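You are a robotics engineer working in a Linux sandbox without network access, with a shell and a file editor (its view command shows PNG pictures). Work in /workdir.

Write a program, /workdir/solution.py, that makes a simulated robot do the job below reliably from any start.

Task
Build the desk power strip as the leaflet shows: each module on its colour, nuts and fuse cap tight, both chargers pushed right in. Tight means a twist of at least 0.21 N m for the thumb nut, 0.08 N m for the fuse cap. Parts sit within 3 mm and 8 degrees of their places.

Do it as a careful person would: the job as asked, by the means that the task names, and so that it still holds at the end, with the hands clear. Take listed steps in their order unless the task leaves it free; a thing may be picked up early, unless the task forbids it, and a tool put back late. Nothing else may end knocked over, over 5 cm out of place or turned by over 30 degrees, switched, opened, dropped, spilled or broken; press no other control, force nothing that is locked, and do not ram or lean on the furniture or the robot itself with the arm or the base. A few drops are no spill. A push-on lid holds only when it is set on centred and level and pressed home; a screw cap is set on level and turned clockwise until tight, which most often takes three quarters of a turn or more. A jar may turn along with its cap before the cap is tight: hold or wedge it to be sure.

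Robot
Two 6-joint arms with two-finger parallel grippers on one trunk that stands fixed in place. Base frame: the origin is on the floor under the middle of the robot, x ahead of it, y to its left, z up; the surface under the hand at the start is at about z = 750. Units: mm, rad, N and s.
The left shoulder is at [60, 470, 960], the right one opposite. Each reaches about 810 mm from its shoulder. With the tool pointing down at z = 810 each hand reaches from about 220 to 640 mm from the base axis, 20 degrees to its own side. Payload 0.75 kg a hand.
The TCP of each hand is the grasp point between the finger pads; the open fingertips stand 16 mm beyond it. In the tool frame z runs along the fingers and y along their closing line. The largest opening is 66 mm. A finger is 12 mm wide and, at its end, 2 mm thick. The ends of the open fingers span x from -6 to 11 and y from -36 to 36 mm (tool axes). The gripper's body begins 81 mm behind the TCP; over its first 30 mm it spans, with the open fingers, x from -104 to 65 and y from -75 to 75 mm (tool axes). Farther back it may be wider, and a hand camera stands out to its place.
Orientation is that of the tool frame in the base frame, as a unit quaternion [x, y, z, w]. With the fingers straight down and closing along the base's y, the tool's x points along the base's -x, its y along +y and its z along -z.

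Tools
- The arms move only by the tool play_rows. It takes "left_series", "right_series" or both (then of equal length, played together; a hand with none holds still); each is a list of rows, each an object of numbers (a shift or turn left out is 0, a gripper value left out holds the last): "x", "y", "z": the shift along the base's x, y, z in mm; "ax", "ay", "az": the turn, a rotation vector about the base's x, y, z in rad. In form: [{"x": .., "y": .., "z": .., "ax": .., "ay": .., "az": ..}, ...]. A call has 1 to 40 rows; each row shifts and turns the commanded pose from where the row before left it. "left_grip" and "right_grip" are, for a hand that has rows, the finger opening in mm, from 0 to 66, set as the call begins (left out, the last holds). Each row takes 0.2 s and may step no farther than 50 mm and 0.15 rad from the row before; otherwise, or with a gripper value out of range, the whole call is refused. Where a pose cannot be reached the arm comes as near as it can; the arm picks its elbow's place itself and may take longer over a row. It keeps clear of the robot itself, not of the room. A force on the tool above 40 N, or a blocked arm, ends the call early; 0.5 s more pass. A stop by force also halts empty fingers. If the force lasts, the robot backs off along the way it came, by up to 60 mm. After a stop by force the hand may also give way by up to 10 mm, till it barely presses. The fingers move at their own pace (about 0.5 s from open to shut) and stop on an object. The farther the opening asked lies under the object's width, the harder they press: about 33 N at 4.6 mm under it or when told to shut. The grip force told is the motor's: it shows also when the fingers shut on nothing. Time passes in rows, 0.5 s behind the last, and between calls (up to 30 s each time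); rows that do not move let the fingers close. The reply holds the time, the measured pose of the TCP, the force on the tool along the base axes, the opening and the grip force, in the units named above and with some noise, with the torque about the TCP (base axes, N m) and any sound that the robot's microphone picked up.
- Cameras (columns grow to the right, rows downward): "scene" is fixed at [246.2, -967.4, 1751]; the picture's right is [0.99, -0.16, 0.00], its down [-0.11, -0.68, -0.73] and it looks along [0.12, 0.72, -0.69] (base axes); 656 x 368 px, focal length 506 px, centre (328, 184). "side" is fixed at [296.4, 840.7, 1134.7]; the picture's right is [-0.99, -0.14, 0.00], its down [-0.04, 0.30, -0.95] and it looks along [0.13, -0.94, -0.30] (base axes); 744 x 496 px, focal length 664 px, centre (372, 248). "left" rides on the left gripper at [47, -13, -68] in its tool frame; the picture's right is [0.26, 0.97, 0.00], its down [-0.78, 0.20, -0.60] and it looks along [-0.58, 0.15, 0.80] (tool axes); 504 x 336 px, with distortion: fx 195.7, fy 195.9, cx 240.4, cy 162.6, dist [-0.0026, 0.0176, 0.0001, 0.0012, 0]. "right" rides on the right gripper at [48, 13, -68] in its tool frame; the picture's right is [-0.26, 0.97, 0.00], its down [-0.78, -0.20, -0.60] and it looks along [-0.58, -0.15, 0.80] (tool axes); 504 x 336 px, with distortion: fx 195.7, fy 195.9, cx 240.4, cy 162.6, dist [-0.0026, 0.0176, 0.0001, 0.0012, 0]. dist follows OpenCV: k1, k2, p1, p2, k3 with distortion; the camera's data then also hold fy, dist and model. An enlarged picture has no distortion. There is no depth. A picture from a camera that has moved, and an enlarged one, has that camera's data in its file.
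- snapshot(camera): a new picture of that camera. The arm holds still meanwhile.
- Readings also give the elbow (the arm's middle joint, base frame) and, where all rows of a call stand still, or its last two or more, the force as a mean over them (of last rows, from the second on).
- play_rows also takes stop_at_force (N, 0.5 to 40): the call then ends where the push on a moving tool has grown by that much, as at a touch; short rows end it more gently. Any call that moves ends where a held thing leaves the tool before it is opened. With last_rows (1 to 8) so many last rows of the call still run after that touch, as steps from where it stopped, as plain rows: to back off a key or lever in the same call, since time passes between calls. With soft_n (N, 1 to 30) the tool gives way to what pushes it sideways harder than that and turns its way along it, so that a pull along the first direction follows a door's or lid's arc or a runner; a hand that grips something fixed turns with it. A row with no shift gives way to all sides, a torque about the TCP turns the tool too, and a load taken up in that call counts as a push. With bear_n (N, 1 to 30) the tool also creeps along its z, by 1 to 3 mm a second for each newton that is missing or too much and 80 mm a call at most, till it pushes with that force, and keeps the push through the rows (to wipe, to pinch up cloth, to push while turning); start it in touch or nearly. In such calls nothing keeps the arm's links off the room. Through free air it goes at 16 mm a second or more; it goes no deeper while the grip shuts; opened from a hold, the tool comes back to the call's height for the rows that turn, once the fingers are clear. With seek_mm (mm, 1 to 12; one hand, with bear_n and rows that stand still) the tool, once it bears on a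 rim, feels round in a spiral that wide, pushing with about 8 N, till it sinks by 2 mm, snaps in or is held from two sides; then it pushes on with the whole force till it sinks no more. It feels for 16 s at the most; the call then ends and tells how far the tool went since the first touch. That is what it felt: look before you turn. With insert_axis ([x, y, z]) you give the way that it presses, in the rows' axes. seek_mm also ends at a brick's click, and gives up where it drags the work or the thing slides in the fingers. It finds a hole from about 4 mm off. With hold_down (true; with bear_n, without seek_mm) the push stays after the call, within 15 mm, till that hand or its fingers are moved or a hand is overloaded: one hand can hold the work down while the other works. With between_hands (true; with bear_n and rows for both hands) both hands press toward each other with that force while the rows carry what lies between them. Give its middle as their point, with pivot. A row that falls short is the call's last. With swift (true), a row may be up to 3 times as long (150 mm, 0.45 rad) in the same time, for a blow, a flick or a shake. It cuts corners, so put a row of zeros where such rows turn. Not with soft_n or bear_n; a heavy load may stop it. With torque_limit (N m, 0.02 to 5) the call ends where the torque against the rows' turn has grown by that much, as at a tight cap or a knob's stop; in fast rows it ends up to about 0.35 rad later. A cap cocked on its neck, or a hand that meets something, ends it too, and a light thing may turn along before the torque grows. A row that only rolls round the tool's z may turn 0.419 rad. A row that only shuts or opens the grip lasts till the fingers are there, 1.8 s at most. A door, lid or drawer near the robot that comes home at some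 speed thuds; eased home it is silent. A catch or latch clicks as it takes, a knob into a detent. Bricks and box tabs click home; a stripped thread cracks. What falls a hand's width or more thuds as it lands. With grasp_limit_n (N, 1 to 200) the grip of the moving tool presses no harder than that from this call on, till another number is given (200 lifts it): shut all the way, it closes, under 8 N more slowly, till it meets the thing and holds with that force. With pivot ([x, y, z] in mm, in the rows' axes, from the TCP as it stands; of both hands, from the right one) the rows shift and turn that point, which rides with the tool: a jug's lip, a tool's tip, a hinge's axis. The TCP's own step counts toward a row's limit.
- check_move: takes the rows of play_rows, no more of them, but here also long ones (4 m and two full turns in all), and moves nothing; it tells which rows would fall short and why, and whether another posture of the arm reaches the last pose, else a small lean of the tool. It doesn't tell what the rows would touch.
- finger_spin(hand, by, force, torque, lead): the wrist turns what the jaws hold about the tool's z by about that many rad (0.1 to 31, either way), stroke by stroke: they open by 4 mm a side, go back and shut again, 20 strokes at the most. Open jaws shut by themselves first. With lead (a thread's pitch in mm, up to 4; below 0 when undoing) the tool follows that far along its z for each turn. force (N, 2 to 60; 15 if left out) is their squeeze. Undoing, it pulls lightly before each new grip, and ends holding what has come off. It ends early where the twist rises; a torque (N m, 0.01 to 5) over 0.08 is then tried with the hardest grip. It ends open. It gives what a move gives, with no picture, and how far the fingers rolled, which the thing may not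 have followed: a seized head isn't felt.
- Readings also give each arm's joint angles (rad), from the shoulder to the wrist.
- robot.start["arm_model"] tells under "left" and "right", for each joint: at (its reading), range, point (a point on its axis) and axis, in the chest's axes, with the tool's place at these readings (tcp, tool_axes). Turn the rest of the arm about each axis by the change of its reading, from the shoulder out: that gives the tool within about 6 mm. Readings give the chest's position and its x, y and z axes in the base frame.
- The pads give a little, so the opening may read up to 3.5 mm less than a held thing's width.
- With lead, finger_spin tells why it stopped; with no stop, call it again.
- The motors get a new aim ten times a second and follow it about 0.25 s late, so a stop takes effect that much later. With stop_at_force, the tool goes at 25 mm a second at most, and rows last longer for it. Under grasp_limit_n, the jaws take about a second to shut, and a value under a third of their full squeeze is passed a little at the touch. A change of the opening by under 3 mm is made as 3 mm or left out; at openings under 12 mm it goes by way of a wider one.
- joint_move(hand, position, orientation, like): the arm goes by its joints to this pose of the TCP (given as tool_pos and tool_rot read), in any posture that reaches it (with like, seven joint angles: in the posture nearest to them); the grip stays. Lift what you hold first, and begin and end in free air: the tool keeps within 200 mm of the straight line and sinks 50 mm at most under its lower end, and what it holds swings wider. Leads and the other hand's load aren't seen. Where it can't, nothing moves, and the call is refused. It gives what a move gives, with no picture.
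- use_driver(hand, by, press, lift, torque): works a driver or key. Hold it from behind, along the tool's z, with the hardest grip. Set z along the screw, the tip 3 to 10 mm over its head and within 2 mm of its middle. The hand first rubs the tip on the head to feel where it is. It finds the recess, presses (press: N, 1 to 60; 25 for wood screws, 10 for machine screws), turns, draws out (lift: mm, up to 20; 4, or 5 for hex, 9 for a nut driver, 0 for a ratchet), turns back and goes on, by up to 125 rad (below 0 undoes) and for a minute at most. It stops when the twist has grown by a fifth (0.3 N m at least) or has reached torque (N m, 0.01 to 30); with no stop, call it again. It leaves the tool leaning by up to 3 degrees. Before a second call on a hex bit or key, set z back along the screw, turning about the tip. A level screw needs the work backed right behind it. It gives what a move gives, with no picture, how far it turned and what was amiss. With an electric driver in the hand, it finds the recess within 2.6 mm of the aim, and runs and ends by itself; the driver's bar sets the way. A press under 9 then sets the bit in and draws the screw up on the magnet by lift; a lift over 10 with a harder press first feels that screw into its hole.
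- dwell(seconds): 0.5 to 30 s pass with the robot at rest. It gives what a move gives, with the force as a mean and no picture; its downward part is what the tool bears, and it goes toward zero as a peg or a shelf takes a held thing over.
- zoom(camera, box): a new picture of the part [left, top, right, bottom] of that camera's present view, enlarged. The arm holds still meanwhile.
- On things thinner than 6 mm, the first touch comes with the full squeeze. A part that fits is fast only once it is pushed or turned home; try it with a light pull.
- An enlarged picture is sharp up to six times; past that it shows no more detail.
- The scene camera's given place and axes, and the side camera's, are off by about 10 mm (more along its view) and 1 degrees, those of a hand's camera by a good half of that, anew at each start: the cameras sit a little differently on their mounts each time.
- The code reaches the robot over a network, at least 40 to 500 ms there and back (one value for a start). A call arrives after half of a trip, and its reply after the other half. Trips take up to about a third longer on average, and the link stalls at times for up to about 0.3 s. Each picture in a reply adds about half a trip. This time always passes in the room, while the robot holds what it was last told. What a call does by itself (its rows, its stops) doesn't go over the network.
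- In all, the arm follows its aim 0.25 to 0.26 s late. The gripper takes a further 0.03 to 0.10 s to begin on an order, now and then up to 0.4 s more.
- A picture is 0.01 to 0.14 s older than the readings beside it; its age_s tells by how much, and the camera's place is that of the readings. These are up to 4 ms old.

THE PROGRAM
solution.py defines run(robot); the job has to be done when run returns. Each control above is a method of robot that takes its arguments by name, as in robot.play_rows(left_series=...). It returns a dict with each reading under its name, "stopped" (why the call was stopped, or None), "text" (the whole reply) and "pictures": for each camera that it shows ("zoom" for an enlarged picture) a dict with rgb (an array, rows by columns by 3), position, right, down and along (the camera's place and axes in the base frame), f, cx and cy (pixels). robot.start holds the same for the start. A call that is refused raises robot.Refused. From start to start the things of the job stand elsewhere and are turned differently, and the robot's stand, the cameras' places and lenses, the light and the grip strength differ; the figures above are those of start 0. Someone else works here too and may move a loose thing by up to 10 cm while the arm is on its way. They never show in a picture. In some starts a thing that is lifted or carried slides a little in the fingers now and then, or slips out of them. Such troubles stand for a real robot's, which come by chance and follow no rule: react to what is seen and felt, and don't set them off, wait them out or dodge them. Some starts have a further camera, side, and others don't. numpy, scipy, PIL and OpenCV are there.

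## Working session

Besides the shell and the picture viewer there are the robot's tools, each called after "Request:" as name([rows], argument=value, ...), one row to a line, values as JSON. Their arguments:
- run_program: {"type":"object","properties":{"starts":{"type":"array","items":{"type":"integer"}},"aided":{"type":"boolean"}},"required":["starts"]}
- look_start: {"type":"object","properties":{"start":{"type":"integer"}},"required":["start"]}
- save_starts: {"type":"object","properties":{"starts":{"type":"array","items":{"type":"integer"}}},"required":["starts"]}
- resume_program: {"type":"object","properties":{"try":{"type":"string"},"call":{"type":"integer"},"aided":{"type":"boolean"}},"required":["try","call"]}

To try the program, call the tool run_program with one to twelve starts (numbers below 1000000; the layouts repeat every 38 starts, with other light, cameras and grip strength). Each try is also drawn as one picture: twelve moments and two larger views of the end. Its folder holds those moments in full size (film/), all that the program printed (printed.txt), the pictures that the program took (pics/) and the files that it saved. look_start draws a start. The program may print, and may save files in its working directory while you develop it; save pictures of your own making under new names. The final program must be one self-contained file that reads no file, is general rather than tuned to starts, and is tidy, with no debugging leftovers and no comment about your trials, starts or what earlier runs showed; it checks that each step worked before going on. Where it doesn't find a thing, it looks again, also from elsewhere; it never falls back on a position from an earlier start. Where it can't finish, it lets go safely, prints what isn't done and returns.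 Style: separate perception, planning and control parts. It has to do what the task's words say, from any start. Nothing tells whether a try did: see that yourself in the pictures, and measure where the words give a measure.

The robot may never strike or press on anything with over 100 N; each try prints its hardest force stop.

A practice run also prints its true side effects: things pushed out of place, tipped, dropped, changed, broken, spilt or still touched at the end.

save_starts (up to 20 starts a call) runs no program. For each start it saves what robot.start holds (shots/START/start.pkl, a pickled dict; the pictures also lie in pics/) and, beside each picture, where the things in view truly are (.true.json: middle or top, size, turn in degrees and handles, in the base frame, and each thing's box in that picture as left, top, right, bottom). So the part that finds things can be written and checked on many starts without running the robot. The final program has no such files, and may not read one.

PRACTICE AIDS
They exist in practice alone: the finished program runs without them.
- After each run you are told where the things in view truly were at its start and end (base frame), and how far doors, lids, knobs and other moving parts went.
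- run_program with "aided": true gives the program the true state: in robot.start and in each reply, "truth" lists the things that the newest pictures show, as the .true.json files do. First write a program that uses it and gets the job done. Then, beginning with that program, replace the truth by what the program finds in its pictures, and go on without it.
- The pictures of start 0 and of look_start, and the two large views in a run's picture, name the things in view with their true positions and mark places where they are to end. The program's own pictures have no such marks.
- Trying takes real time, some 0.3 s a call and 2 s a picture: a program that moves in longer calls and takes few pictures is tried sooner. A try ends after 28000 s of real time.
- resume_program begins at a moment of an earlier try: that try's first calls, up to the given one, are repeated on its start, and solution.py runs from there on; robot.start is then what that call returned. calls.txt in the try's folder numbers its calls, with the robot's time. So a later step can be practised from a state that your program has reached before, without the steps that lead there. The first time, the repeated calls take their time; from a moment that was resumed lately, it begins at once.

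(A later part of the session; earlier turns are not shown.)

View /workdir/dev/scenes0.png

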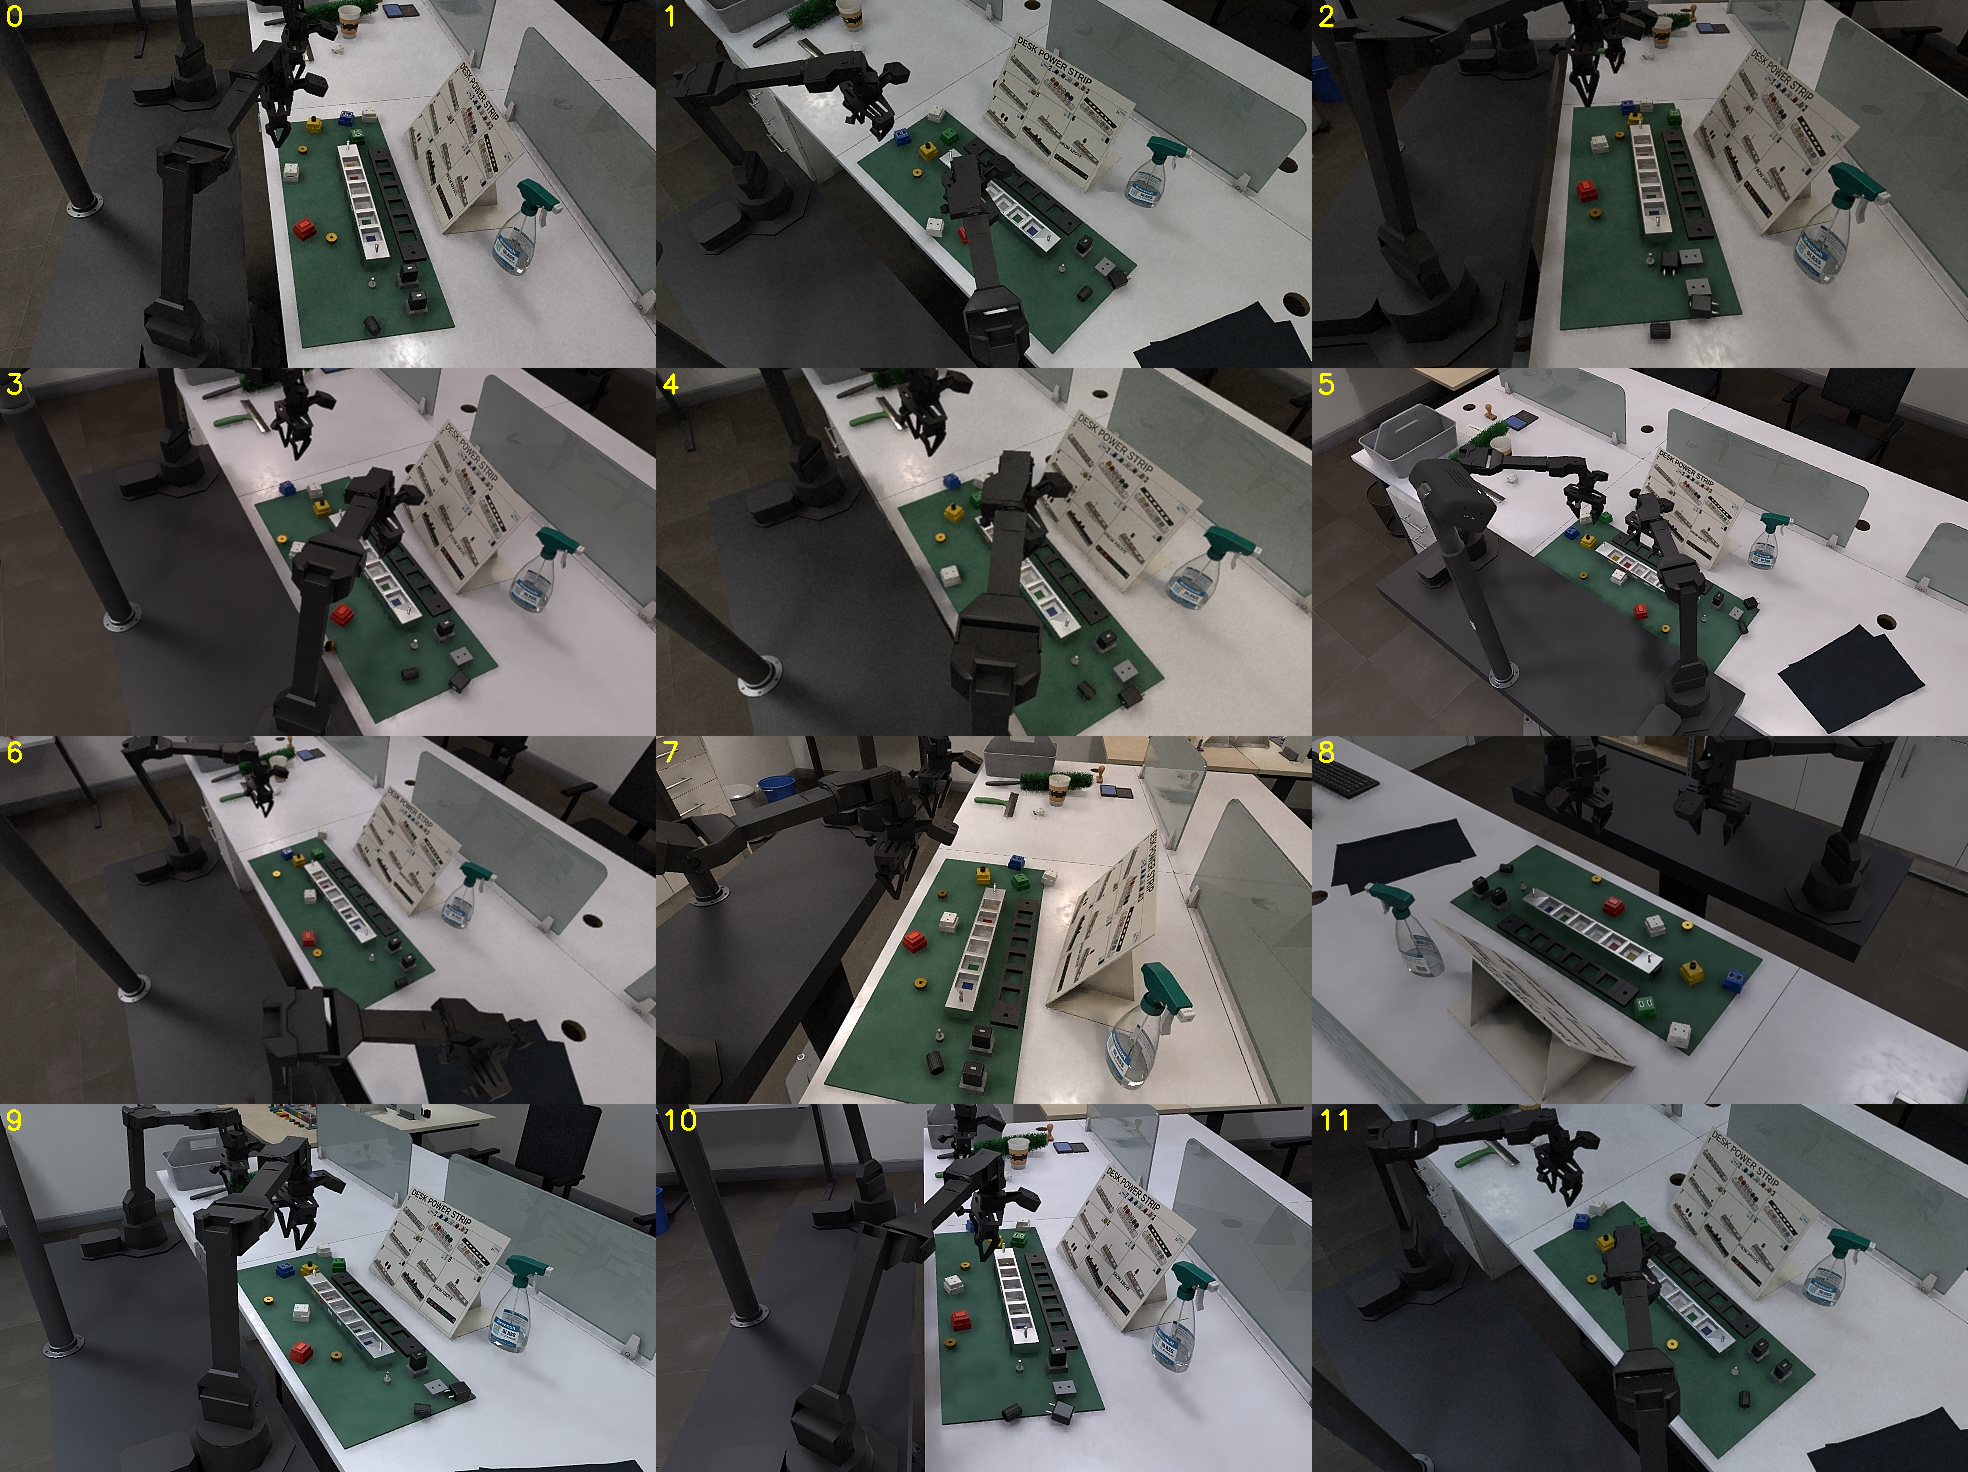

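```bash
cd /workdir; cat > solution.py <<'E'
import numpy as np, cv2, pickle
from scipy.spatial.transform import Rotation as Ro
def proj(p,X):
    d=np.array(X,float)-p['position']
    return p['cx']+p['f']*d@p['right']/(d@p['along']), p['cy']+p['f']*d@p['down']/(d@p['along'])
def run(robot):
    s=robot.start
    print(s.keys())
    print([a for a in dir(robot) if not a.startswith('__')])
    print(s.get('truth'))
    r=robot.play_rows(left_series=[{'y':40,'z':5}]*5,right_series=[{'y':-45,'z':5}]*5)
    print(r['text']); print(r.keys(), {k:v['rgb'].shape for k,v in r['pictures'].items()})
    for box in ([315,25,485,195],[335,25,425,105],[400,55,485,135],[320,85,410,165],[380,115,470,195],[270,125,420,260],[390,225,490,315]):
        r=robot.zoom(camera='scene',box=box)
        print({k:(v['rgb'].shape,v['f'],v['cx'],v['cy']) for k,v in r['pictures'].items()}, r['time_s'])
    print(r['text'])
E
```

```text
(no output)
```

Request:
run_program(starts=[1], aided=true)

```text
start 1: the program crashed; ended at 2 s after 2 calls; force stops 0; side effects: none; picture: runs/003_start1/film.png
truly, at the start (base frame, mm): strip housing middle [543.0, 94.0, 788.0], turned -89.0 degrees; fuse module middle [514.0, 360.0, 780.0], turned -93.0 degrees; switch module middle [410.0, 64.0, 774.0], turned 75.0 degrees; socket module middle [630.0, 463.0, 773.0], turned -62.0 degrees; socket module middle [356.0, 140.0, 773.0], turned 40.0 degrees; charging module middle [599.0, 361.0, 773.0], turned -89.0 degrees; network module middle [489.0, 459.0, 773.0], turned 70.0 degrees; cover frame middle [638.0, 92.0, 762.0], turned -89.0 degrees; fuse middle [522.0, -180.0, 772.0], turned -89.0 degrees; thumb nut middle [437.0, 320.0, 764.0], turned -110.0 degrees;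 phone charger middle [607.0, -179.0, 785.0], turned -89.0 degrees; thumb nut middle [341.0, -76.0, 764.0], turned 135.0 degrees; phone charger middle [610.0, -302.0, 769.0], turned -95.0 degrees; fuse cap middle [512.0, -267.0, 769.0], turned 4.0 degrees; green parts board middle [508.0, 90.0, 761.0], turned -89.0 degrees
truly, at the end (base frame, mm): strip housing middle [543.0, 94.0, 788.0], turned -89.0 degrees; fuse module middle [514.0, 360.0, 780.0], turned -93.0 degrees; switch module middle [410.0, 64.0, 774.0], turned 75.0 degrees; socket module middle [630.0, 463.0, 773.0], turned -62.0 degrees; socket module middle [356.0, 140.0, 773.0], turned 40.0 degrees; charging module middle [599.0, 361.0, 773.0], turned -89.0 degrees; network module middle [489.0, 459.0, 773.0], turned 70.0 degrees; cover frame middle [638.0, 92.0, 762.0], turned -89.0 degrees; fuse middle [522.0, -180.0, 772.0], turned -89.0 degrees; thumb nut middle [437.0, 320.0, 764.0], turned -110.0 degrees; phone charger middle [607.0, -179.0, 785.0], turned -89.0 degrees; thumb nut middle [341.0, -76.0, 764.0], turned 135.0 degrees; phone charger middle [610.0, -302.0, 769.0], turned -95.0 degrees; fuse cap middle [512.0, -267.0, 769.0], turned 4.0 degrees
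0], 'size': [26.0, 36.0, 54.0], 'yaw': -89.0, 'tilt': 0, 'foot_top_z': [758.0, 812.0]}, {'name': 'thumb nut', 'centre': [341.0, -76.0, 764.0], 'size': [28.0, 28.0, 17.0], 'yaw': 135.0, 'tilt': 0, 'foot_top_z': [756.0, 773.0]}, {'name': 'phone charger', 'centre': [610.0, -302.0, 769.0], 'size': [26.0, 36.0, 54.0], 'yaw': -95.0, 'tilt': 90, 'foot_top_z': [756.0, 782.0]}, {'name': 'fuse cap', 'centre': [512.0, -267.0, 769.0], 'size': [26.0, 26.0, 36.0], 'yaw': 4.0, 'tilt': 90, 'foot_top_z': [756.0, 782.0]}, {'name': 'green parts board', 'centre': [508.0, 90.0, 761.0], 'size': [800.0, 340.0, 22.0], 'yaw': -89.0, 'tilt': 0, 'foot_top_z': [750.0, 772.0]}]
time_s: 1.6
left_tool_pos: [312.9, 478.0, 1117.3]
left_tool_rot: [0.001, 1.0, -0.003, -0.011]
left_ft_force: [3.6, 0.5, -2.6]
left_wrist_torque: [-0.03, -0.29, 0.02]
left_opening: 65.9
left_grip_force: 0.0
left_joint angles: [-0.037, -0.319, 0.0, 1.71, 0.005, 1.773, -0.037]
left_elbow: [22.0, 469.0, 1264.2]
right_tool_pos: [352.1, -245.5, 1042.4]
right_tool_rot: [-0.001, 1.0, -0.005, -0.007]
right_ft_force: [10.4, 7.0, 4.1]
right_wrist_torque: [-0.17, 0.28, 0.01]
right_opening: 65.9
right_grip_force: 0.1
right_joint angles: [0.654, 0.044, 0.0, 1.578, 0.002, 1.539, 0.653]
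right_elbow: [117.9, -426.2, 1256.9]
left joints allow a turn about the tool's z of: [2.967, -2.967]
right joints allow a turn about the tool's z of: [2.269, -3.665]
chest position: [0.2, 0.1, 959.9]
chest axes: [[1.0, 0.0, 0.0], [0.0, 1.0, 0.0], [0.0, 0.0, 1.0]]
dict_keys(['stopped', 'text', 'time_s', 'left_tool_pos', 'left_tool_rot', 'left_ft_force', 'left_wrist_torque', 'left_opening', 'left_grip_force', 'left_joint angles', 'left_elbow', 'right_tool_pos', 'right_tool_rot', 'right_ft_force', 'right_wrist_torque', 'right_opening', 'right_grip_force', 'right_joint angles', 'right_elbow', "left joints allow a turn about the tool's z of", "right joints allow a turn about the tool's z of", 'chest position', 'chest axes', 'truth', 'pictures']) {}
Traceback (most recent call last):
  File "solution.py", line 15, in run
    print({k:(v['rgb'].shape,v['f'],v['cx'],v['cy']) for k,v in r['pictures'].items()}, r['time_s'])
                                                                                        ~^^^^^^^^^^
KeyError: 'time_s'
```

```bash
cd /workdir; sed -i "s/, r\['time_s'\])/)/; s/    print(s.get('truth'))//" solution.py; sed -i "s/print(r\['text'\]); print(r.keys(), /print(/" solution.py; cat solution.py | tail -8
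```

```text
    print([a for a in dir(robot) if not a.startswith('__')])

    r=robot.play_rows(left_series=[{'y':40,'z':5}]*5,right_series=[{'y':-45,'z':5}]*5)
    print({k:v['rgb'].shape for k,v in r['pictures'].items()})
    for box in ([315,25,485,195],[335,25,425,105],[400,55,485,135],[320,85,410,165],[380,115,470,195],[270,125,420,260],[390,225,490,315]):
        r=robot.zoom(camera='scene',box=box)
        print({k:(v['rgb'].shape,v['f'],v['cx'],v['cy']) for k,v in r['pictures'].items()})
    print(r['text'])
```

Request:
run_program(starts=[1], aided=true)

```text
start 1: the program ran to its end; ended at 3 s after 8 calls; force stops 0; side effects: none; picture: runs/004_start1/film.png
truly, at the start (base frame, mm): strip housing middle [543.0, 94.0, 788.0], turned -89.0 degrees; fuse module middle [514.0, 360.0, 780.0], turned -93.0 degrees; switch module middle [410.0, 64.0, 774.0], turned 75.0 degrees; socket module middle [630.0, 463.0, 773.0], turned -62.0 degrees; socket module middle [356.0, 140.0, 773.0], turned 40.0 degrees; charging module middle [599.0, 361.0, 773.0], turned -89.0 degrees; network module middle [489.0, 459.0, 773.0], turned 70.0 degrees; cover frame middle [638.0, 92.0, 762.0], turned -89.0 degrees; fuse middle [522.0, -180.0, 772.0], turned -89.0 degrees; thumb nut middle [437.0, 320.0, 764.0], turned -110.0 degrees; phone charger middle [607.0, -179.0, 785.0], turned -89.0 degrees; thumb nut middle [341.0, -76.0, 764.0], turned 135.0 degrees; phone charger middle [610.0, -302.0, 769.0], turned -95.0 degrees; fuse cap middle [512.0, -267.0, 769.0], turned 4.0 degrees; green parts board middle [508.0, 90.0, 761.0], turned -89.0 degrees
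truly, at the end (base frame, mm): strip housing middle [543.0, 94.0, 788.0], turned -89.0 degrees; fuse module middle [514.0, 360.0, 780.0], turned -93.0 degrees; switch module middle [410.0, 64.0, 774.0], turned 75.0 degrees; socket module middle [630.0, 463.0, 773.0], turned -62.0 degrees; socket module middle [356.0, 140.0, 773.0], turned 40.0 degrees; charging module middle [599.0, 361.0, 773.0], turned -89.0 degrees; network module middle [489.0, 459.0, 773.0], turned 70.0 degrees; cover frame middle [638.0, 92.0, 762.0], turned -89.0 degrees; fuse middle [522.0, -180.0, 772.0], turned -89.0 degrees; thumb nut middle [437.0, 320.0, 764.0], turned -110.0 degrees; phone charger middle [607.0, -179.0, 785.0], turned -89.0 degrees; thumb nut middle [341.0, -76.0, 764.0], turned 135.0 degrees; phone charger middle [610.0, -302.0, 769.0], turned -95.0 degrees; fuse cap middle [512.0, -267.0, 769.0], turned 4.0 degrees
dict_keys(['stopped', 'text', 'time_s', 'left_tool_pos', 'left_tool_rot', 'left_ft_force', 'left_wrist_torque', 'left_opening', 'left_grip_force', 'left_joint angles', 'left_elbow', 'right_tool_pos', 'right_tool_rot', 'right_ft_force', 'right_wrist_torque', 'right_opening', 'right_grip_force', 'right_joint angles', 'right_elbow', 'chest position', 'chest axes', 'truth', 'pictures', 'arm_model'])
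['Refused', '_answer', '_n', 'start']
{}
{'zoom': ((368, 656, 3), 1094.3, 172.1, 344.2)}
{'zoom': ((368, 656, 3), 2325.5, 88.8, 731.4)}
{'zoom': ((368, 656, 3), 2325.5, -198.7, 593.4)}
{'zoom': ((368, 656, 3), 2325.5, 157.8, 455.4)}
{'zoom': ((368, 656, 3), 2325.5, -118.2, 317.4)}
{'zoom': ((368, 656, 3), 1378.1, 281.7, 160.8)}
{'zoom': ((368, 656, 3), 2067.1, -130.0, -167.6)}
4.09 times; it has an f, cx and cy of its own
```

```bash
cd /workdir; ls -R runs/004_start1; cat runs/004_start1/calls.txt; cat > dev/mont.py <<'E'
import sys,cv2,numpy as np
def mont(files,out,cols=2,scale=1.0,label=True):
    ims=[cv2.imread(f) if isinstance(f,str) else f for f in files]
    H=max(i.shape[0] for i in ims); W=max(i.shape[1] for i in ims)
    o=[]
    for f,i in zip(files,ims):
        c=np.zeros((H,W,3),np.uint8); c[:i.shape[0],:i.shape[1]]=i
        if scale!=1: c=cv2.resize(c,None,fx=scale,fy=scale,interpolation=cv2.INTER_CUBIC if scale>1 else cv2.INTER_AREA)
        if label and isinstance(f,str): cv2.putText(c,f.split('/')[-1][:-4],(3,12),0,0.45,(0,255,255),1)
        o.append(c)
    while len(o)%cols: o.append(o[0]*0)
    cv2.imwrite(out,np.vstack([np.hstack(o[r*cols:(r+1)*cols]) for r in range(len(o)//cols)]))
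if __name__=='__main__':
    mont(sys.argv[4:],sys.argv[1],int(sys.argv[2]),float(sys.argv[3]))
E
python3 dev/mont.py dev/m.png 2 1.4 $(ls runs/004_start1/pics/*zoom*.png | tail -6)
```

```text
runs/004_start1:
calls.txt
film
film.png
pics
printed.txt
solution.py

runs/004_start1/film:
00_0s.png
01_0s.png
02_0s.png
03_0s.png
04_0s.png
05_0s.png
06_3s.png
07_3s.png
08_3s.png
09_3s.png
10_3s.png
11_3s.png

runs/004_start1/pics:
000_left.json
000_left.png
000_right.json
000_right.png
000_scene.json
000_scene.png
000_side.json
000_side.png
002_zoom.json
002_zoom.png
003_zoom.json
003_zoom.png
004_zoom.json
004_zoom.png
005_zoom.json
005_zoom.png
006_zoom.json
006_zoom.png
007_zoom.json
007_zoom.png
008_zoom.json
008_zoom.png
1 1.6 s play_rows
2 1.7 s zoom
3 1.9 s zoom
4 2.0 s zoom
5 2.2 s zoom
6 2.4 s zoom
7 2.5 s zoom
8 2.6 s zoom
```

View /workdir/dev/m.png

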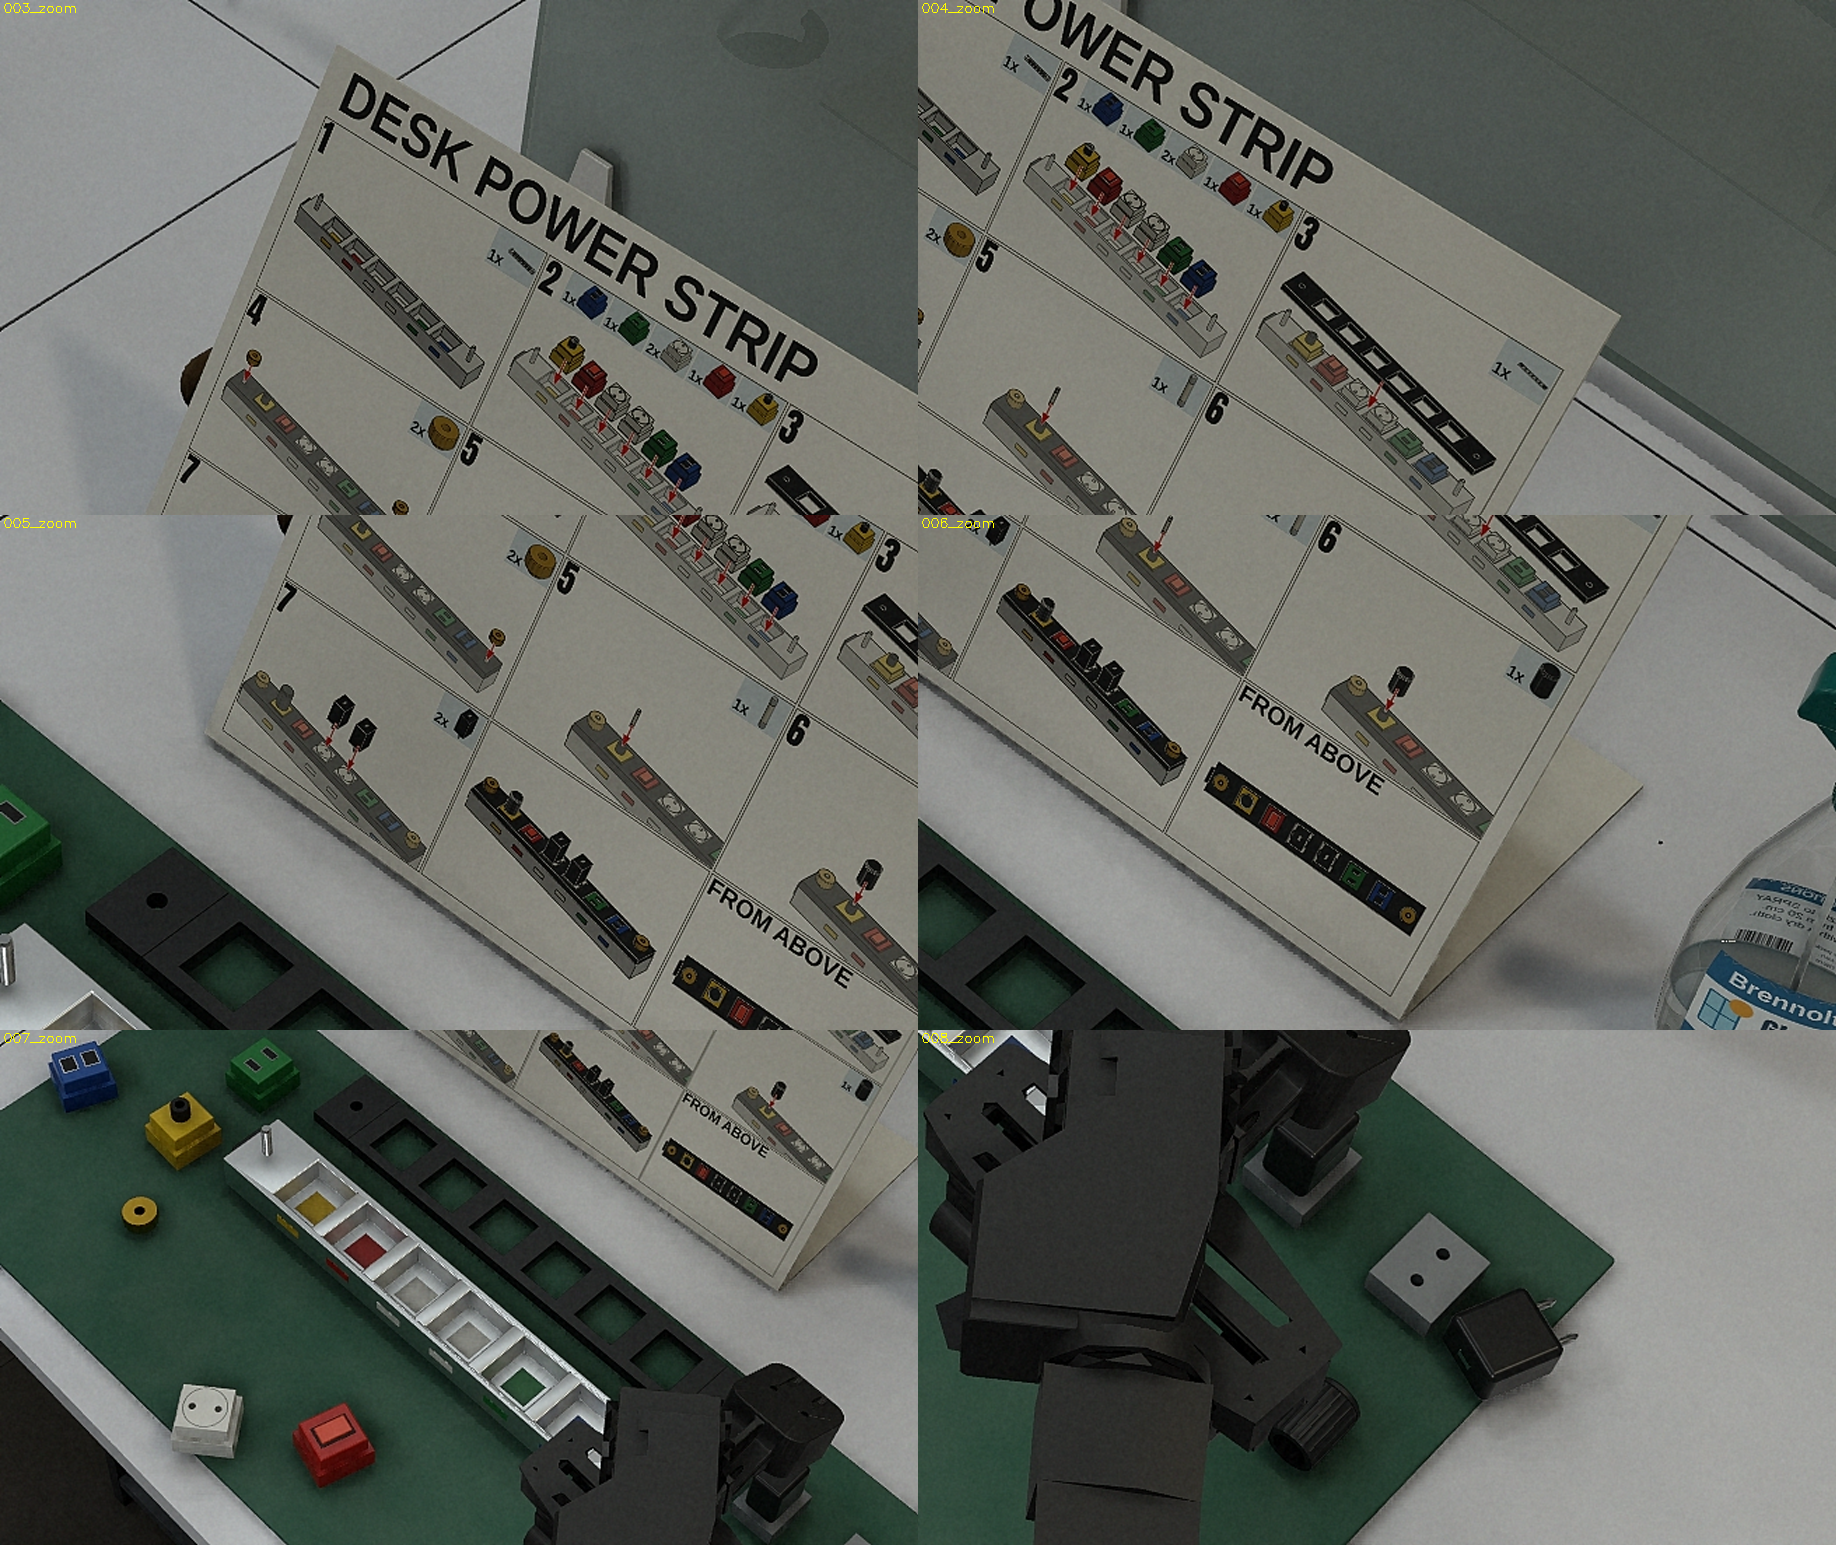

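```bash
cd /workdir
cat > dev/xlib.py <<'E'
import numpy as np, cv2, pickle, os, time
from scipy.spatial.transform import Rotation as Ro
DOWN=np.diag([-1.,1,-1])
def rot(v): return Ro.from_rotvec(v).as_matrix()
def rv(R): return Ro.from_matrix(R).as_rotvec()
def proj(p,X):
    d=np.array(X,float)-p['position']
    return np.array([p['cx']+p['f']*(d@p['right'])/(d@p['along']), p['cy']+p['f']*(d@p['down'])/(d@p['along'])])
class X:
    def __init__(s,robot):
        s.r=robot; s.st=dict(robot.start); s.log=[]; s.n=0
        s.truth=robot.start.get('truth')
    def call(s,name,**k):
        o=getattr(s.r,name)(**k); s.n+=1
        s.st.update({a:b for a,b in o.items() if a!='pictures'})
        e={a:b for a,b in s.st.items() if a not in('pictures','arm_model')}
        e['call']=(name,k); e['n']=s.n
        e['pictures']={c:{a:b for a,b in p.items() if a!='rgb'} for c,p in o.get('pictures',{}).items()}
        s.log.append(e)
        return o
    def save(s): pickle.dump(s.log,open('log.pkl','wb'))
    def pose(s,h): return np.array(s.st[h+'_tool_pos']),Ro.from_quat(s.st[h+'_tool_rot']).as_matrix()
    def shift(s,h,d,w=(0,0,0),step=30,astep=0.12,**k):
        d=np.array(d,float); w=np.array(w,float)
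        n=max(1,int(np.ceil(max(np.linalg.norm(d)/step,np.linalg.norm(w)/astep))))
        rows=[dict(zip(('x','y','z','ax','ay','az'),map(float,np.r_[d,w]/n)))]*n
        while rows:
            o=s.call('play_rows',**{h+'_series':rows[:40]},**k); rows=rows[40:]
            if o['stopped']: print('stopped',o['stopped']); break
        return o
    def goto(s,h,p,R,it=1,**k):
        for i in range(it):
            p0,R0=s.pose(h)
            o=s.shift(h,np.array(p)-p0,rv(R@R0.T),**k)
        return o
    def snap(s,c):
        return s.call('snapshot',camera=c)['pictures'][c]
    def zoom(s,c,box):
        return s.call('zoom',camera=c,box=[float(b) for b in box])['pictures']['zoom']
    def things(s,name): return [t for t in s.truth if t['name']==name]
E
cat > dev/e1.py <<'E'
def run(robot):
    print(os.getcwd(), os.listdir('.'))
    x=X(robot)
    t0=time.time()
    H=np.array(x.things('strip housing')[0]['centre'])
    x.goto('right',[350,-250,1040],DOWN)
    # camera looking straight down: tool pitched
    def campose(h,target,dist,yaw=0,pitch=0):
        sg=1 if h=='left' else -1
        Rc=np.array([[0.26*sg,0.97,0],[-0.78,0.2*sg,-0.6],[-0.58,0.15*sg,0.8]]).T
        Rc=Ro.from_matrix(Rc).as_matrix(); pc=np.array([47,-13*sg,-68])
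        Rw=rot([0,0,yaw])@rot([0,-pitch,0])@np.array([[0,1,0],[1,0,0],[0,0,-1.]]).T
        R=Rw@Rc.T
        return np.array(target)-Rw[:,2]*dist-R@pc,R
    def view(h,t,dist,yaw=0,pitch=0,z=1.5):
        p,R=campose(h,t,dist,yaw,pitch)
        x.goto(h,p,R,it=1)
        print(x.n,np.round(x.pose(h)[0]-p,1),np.round(np.degrees(rv(x.pose(h)[1]@R.T)),1), time.time()-t0)
        x.snap(h)
        w,hh=252/z,168/z
        x.zoom(h,[240-w,hh*0+max(0,130-hh),240+w,max(0,130-hh)+2*hh])
    view('left',H+[10,0,0],300,0,0.3)
    view('left',H+[10,150,0],170,0,0.2,2)
    view('left',H+[10,0,0],170,0,0.2,2)
    view('left',[514+10,360,780],170,0,0.5,3)
    view('left',[437+10,320,770],170,0,0.5,3)
    view('left',[356+10,140,780],170,0,0.5,3)
    x.goto('left',[330,400,1050],DOWN)
    view('right',H+[10,-150,0],170,0,0.2,2)
    view('right',[522+10,-180,780],170,0,0.6,3)
    view('right',[512+10,-267,780],170,0,0.6,3)
    view('right',[610+10,-290,780],170,0,0.5,2)
    view('right',[607+10,-179,780],170,0,0.7,3)
    x.save()
E
cat dev/xlib.py dev/e1.py > solution.py
```

```text
(no output)
```

Request:
run_program(starts=[1], aided=true)

```text
start 1: the program ran to its end; ended at 27 s after 35 calls; force stops 0; side effects: none; picture: runs/005_start1/film.png
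truly, at the start (base frame, mm): strip housing middle [543.0, 94.0, 788.0], turned -89.0 degrees; fuse module middle [514.0, 360.0, 780.0], turned -93.0 degrees; switch module middle [410.0, 64.0, 774.0], turned 75.0 degrees; socket module middle [630.0, 463.0, 773.0], turned -62.0 degrees; socket module middle [356.0, 140.0, 773.0], turned 40.0 degrees; charging module middle [599.0, 361.0, 773.0], turned -89.0 degrees; network module middle [489.0, 459.0, 773.0], turned 70.0 degrees; cover frame middle [638.0, 92.0, 762.0], turned -89.0 degrees; fuse middle [522.0, -180.0, 772.0], turned -89.0 degrees; thumb nut middle [437.0, 320.0, 764.0], turned -110.0 degrees; phone charger middle [607.0, -179.0, 785.0], turned -89.0 degrees; thumb nut middle [341.0, -76.0, 764.0], turned 135.0 degrees; phone charger middle [610.0, -302.0, 769.0], turned -95.0 degrees; fuse cap middle [512.0, -267.0, 769.0], turned 4.0 degrees; green parts board middle [508.0, 90.0, 761.0], turned -89.0 degrees
truly, at the end (base frame, mm): strip housing middle [543.0, 94.0, 788.0], turned -89.0 degrees; fuse module middle [550.0, 447.0, 780.0], turned -90.0 degrees; switch module middle [410.0, 64.0, 774.0], turned 75.0 degrees; socket module middle [630.0, 463.0, 773.0], turned -62.0 degrees; socket module middle [356.0, 140.0, 773.0], turned 40.0 degrees; charging module middle [599.0, 361.0, 773.0], turned -89.0 degrees; network module middle [489.0, 459.0, 773.0], turned 70.0 degrees; cover frame middle [638.0, 92.0, 762.0], turned -89.0 degrees; fuse middle [522.0, -180.0, 772.0], turned -89.0 degrees; thumb nut middle [437.0, 320.0, 764.0], turned -110.0 degrees; phone charger middle [607.0, -179.0, 785.0], turned -89.0 degrees; thumb nut middle [341.0, -76.0, 764.0], turned 135.0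 degrees; phone charger middle [610.0, -302.0, 769.0], turned -95.0 degrees; fuse cap middle [512.0, -263.0, 769.0], turned 95.0 degrees; green parts board middle [508.0, 90.0, 761.0], turned -89.0 degrees; spray bottle middle [864.0, -181.0, 850.0], turned -71.0 degrees
truly, parts that move: spray trigger turns from 0 (shut) to 19 (open) degrees: -0 at the start, -0 to -0 on the way, -0 at the end
/workdir/runs/005_start1 ['.link', 'solution.py', 'printed.txt', 'pics']
2 [-38.5  41.9  18.2] [ 1.  -4.1  3.3] 3.092996120452881
5 [-7.7 -5.2  6.4] [-0.5 -0.2  0.4] 5.84269642829895
8 [ -8.6 140.6   6.5] [-0.4 -0.3  0.3] 7.710484743118286
11 [-1.9 -0.  -5.5] [0.1 1.1 0.1] 10.165817022323608
14 [1.5 2.  3. ] [ 0.3 -0.3 -0.5] 13.478297710418701
17 [0.5 2.6 3.1] [ 0.1 -1.2 -0.3] 16.02222204208374
21 [-62.6 -62.3  55.4] [-0.6 -8.3 -5. ] 20.21242666244507
24 [ -1.4  -2.4 -11.7] [-0.7  1.3  0. ] 22.173738956451416
27 [0.2 0.2 4.2] [ 0.5 -0.1 -0. ] 24.168363571166992
30 [-0.1 -1.1  5.7] [ 0.3 -1.  -0.2] 26.415249824523926
33 [-2.6  1.3  0.6] [-0.1  0.7  0.9] 28.288546323776245
```

```bash
cd /workdir; python3 dev/mont.py dev/m.png 3 1.25 $(ls runs/005_start1/pics/*zoom*.png); python3 dev/mont.py dev/m2.png 4 0.9 $(ls runs/005_start1/pics/*{left,right}*.png | grep -v 000_)
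```

```text
(no output)
```

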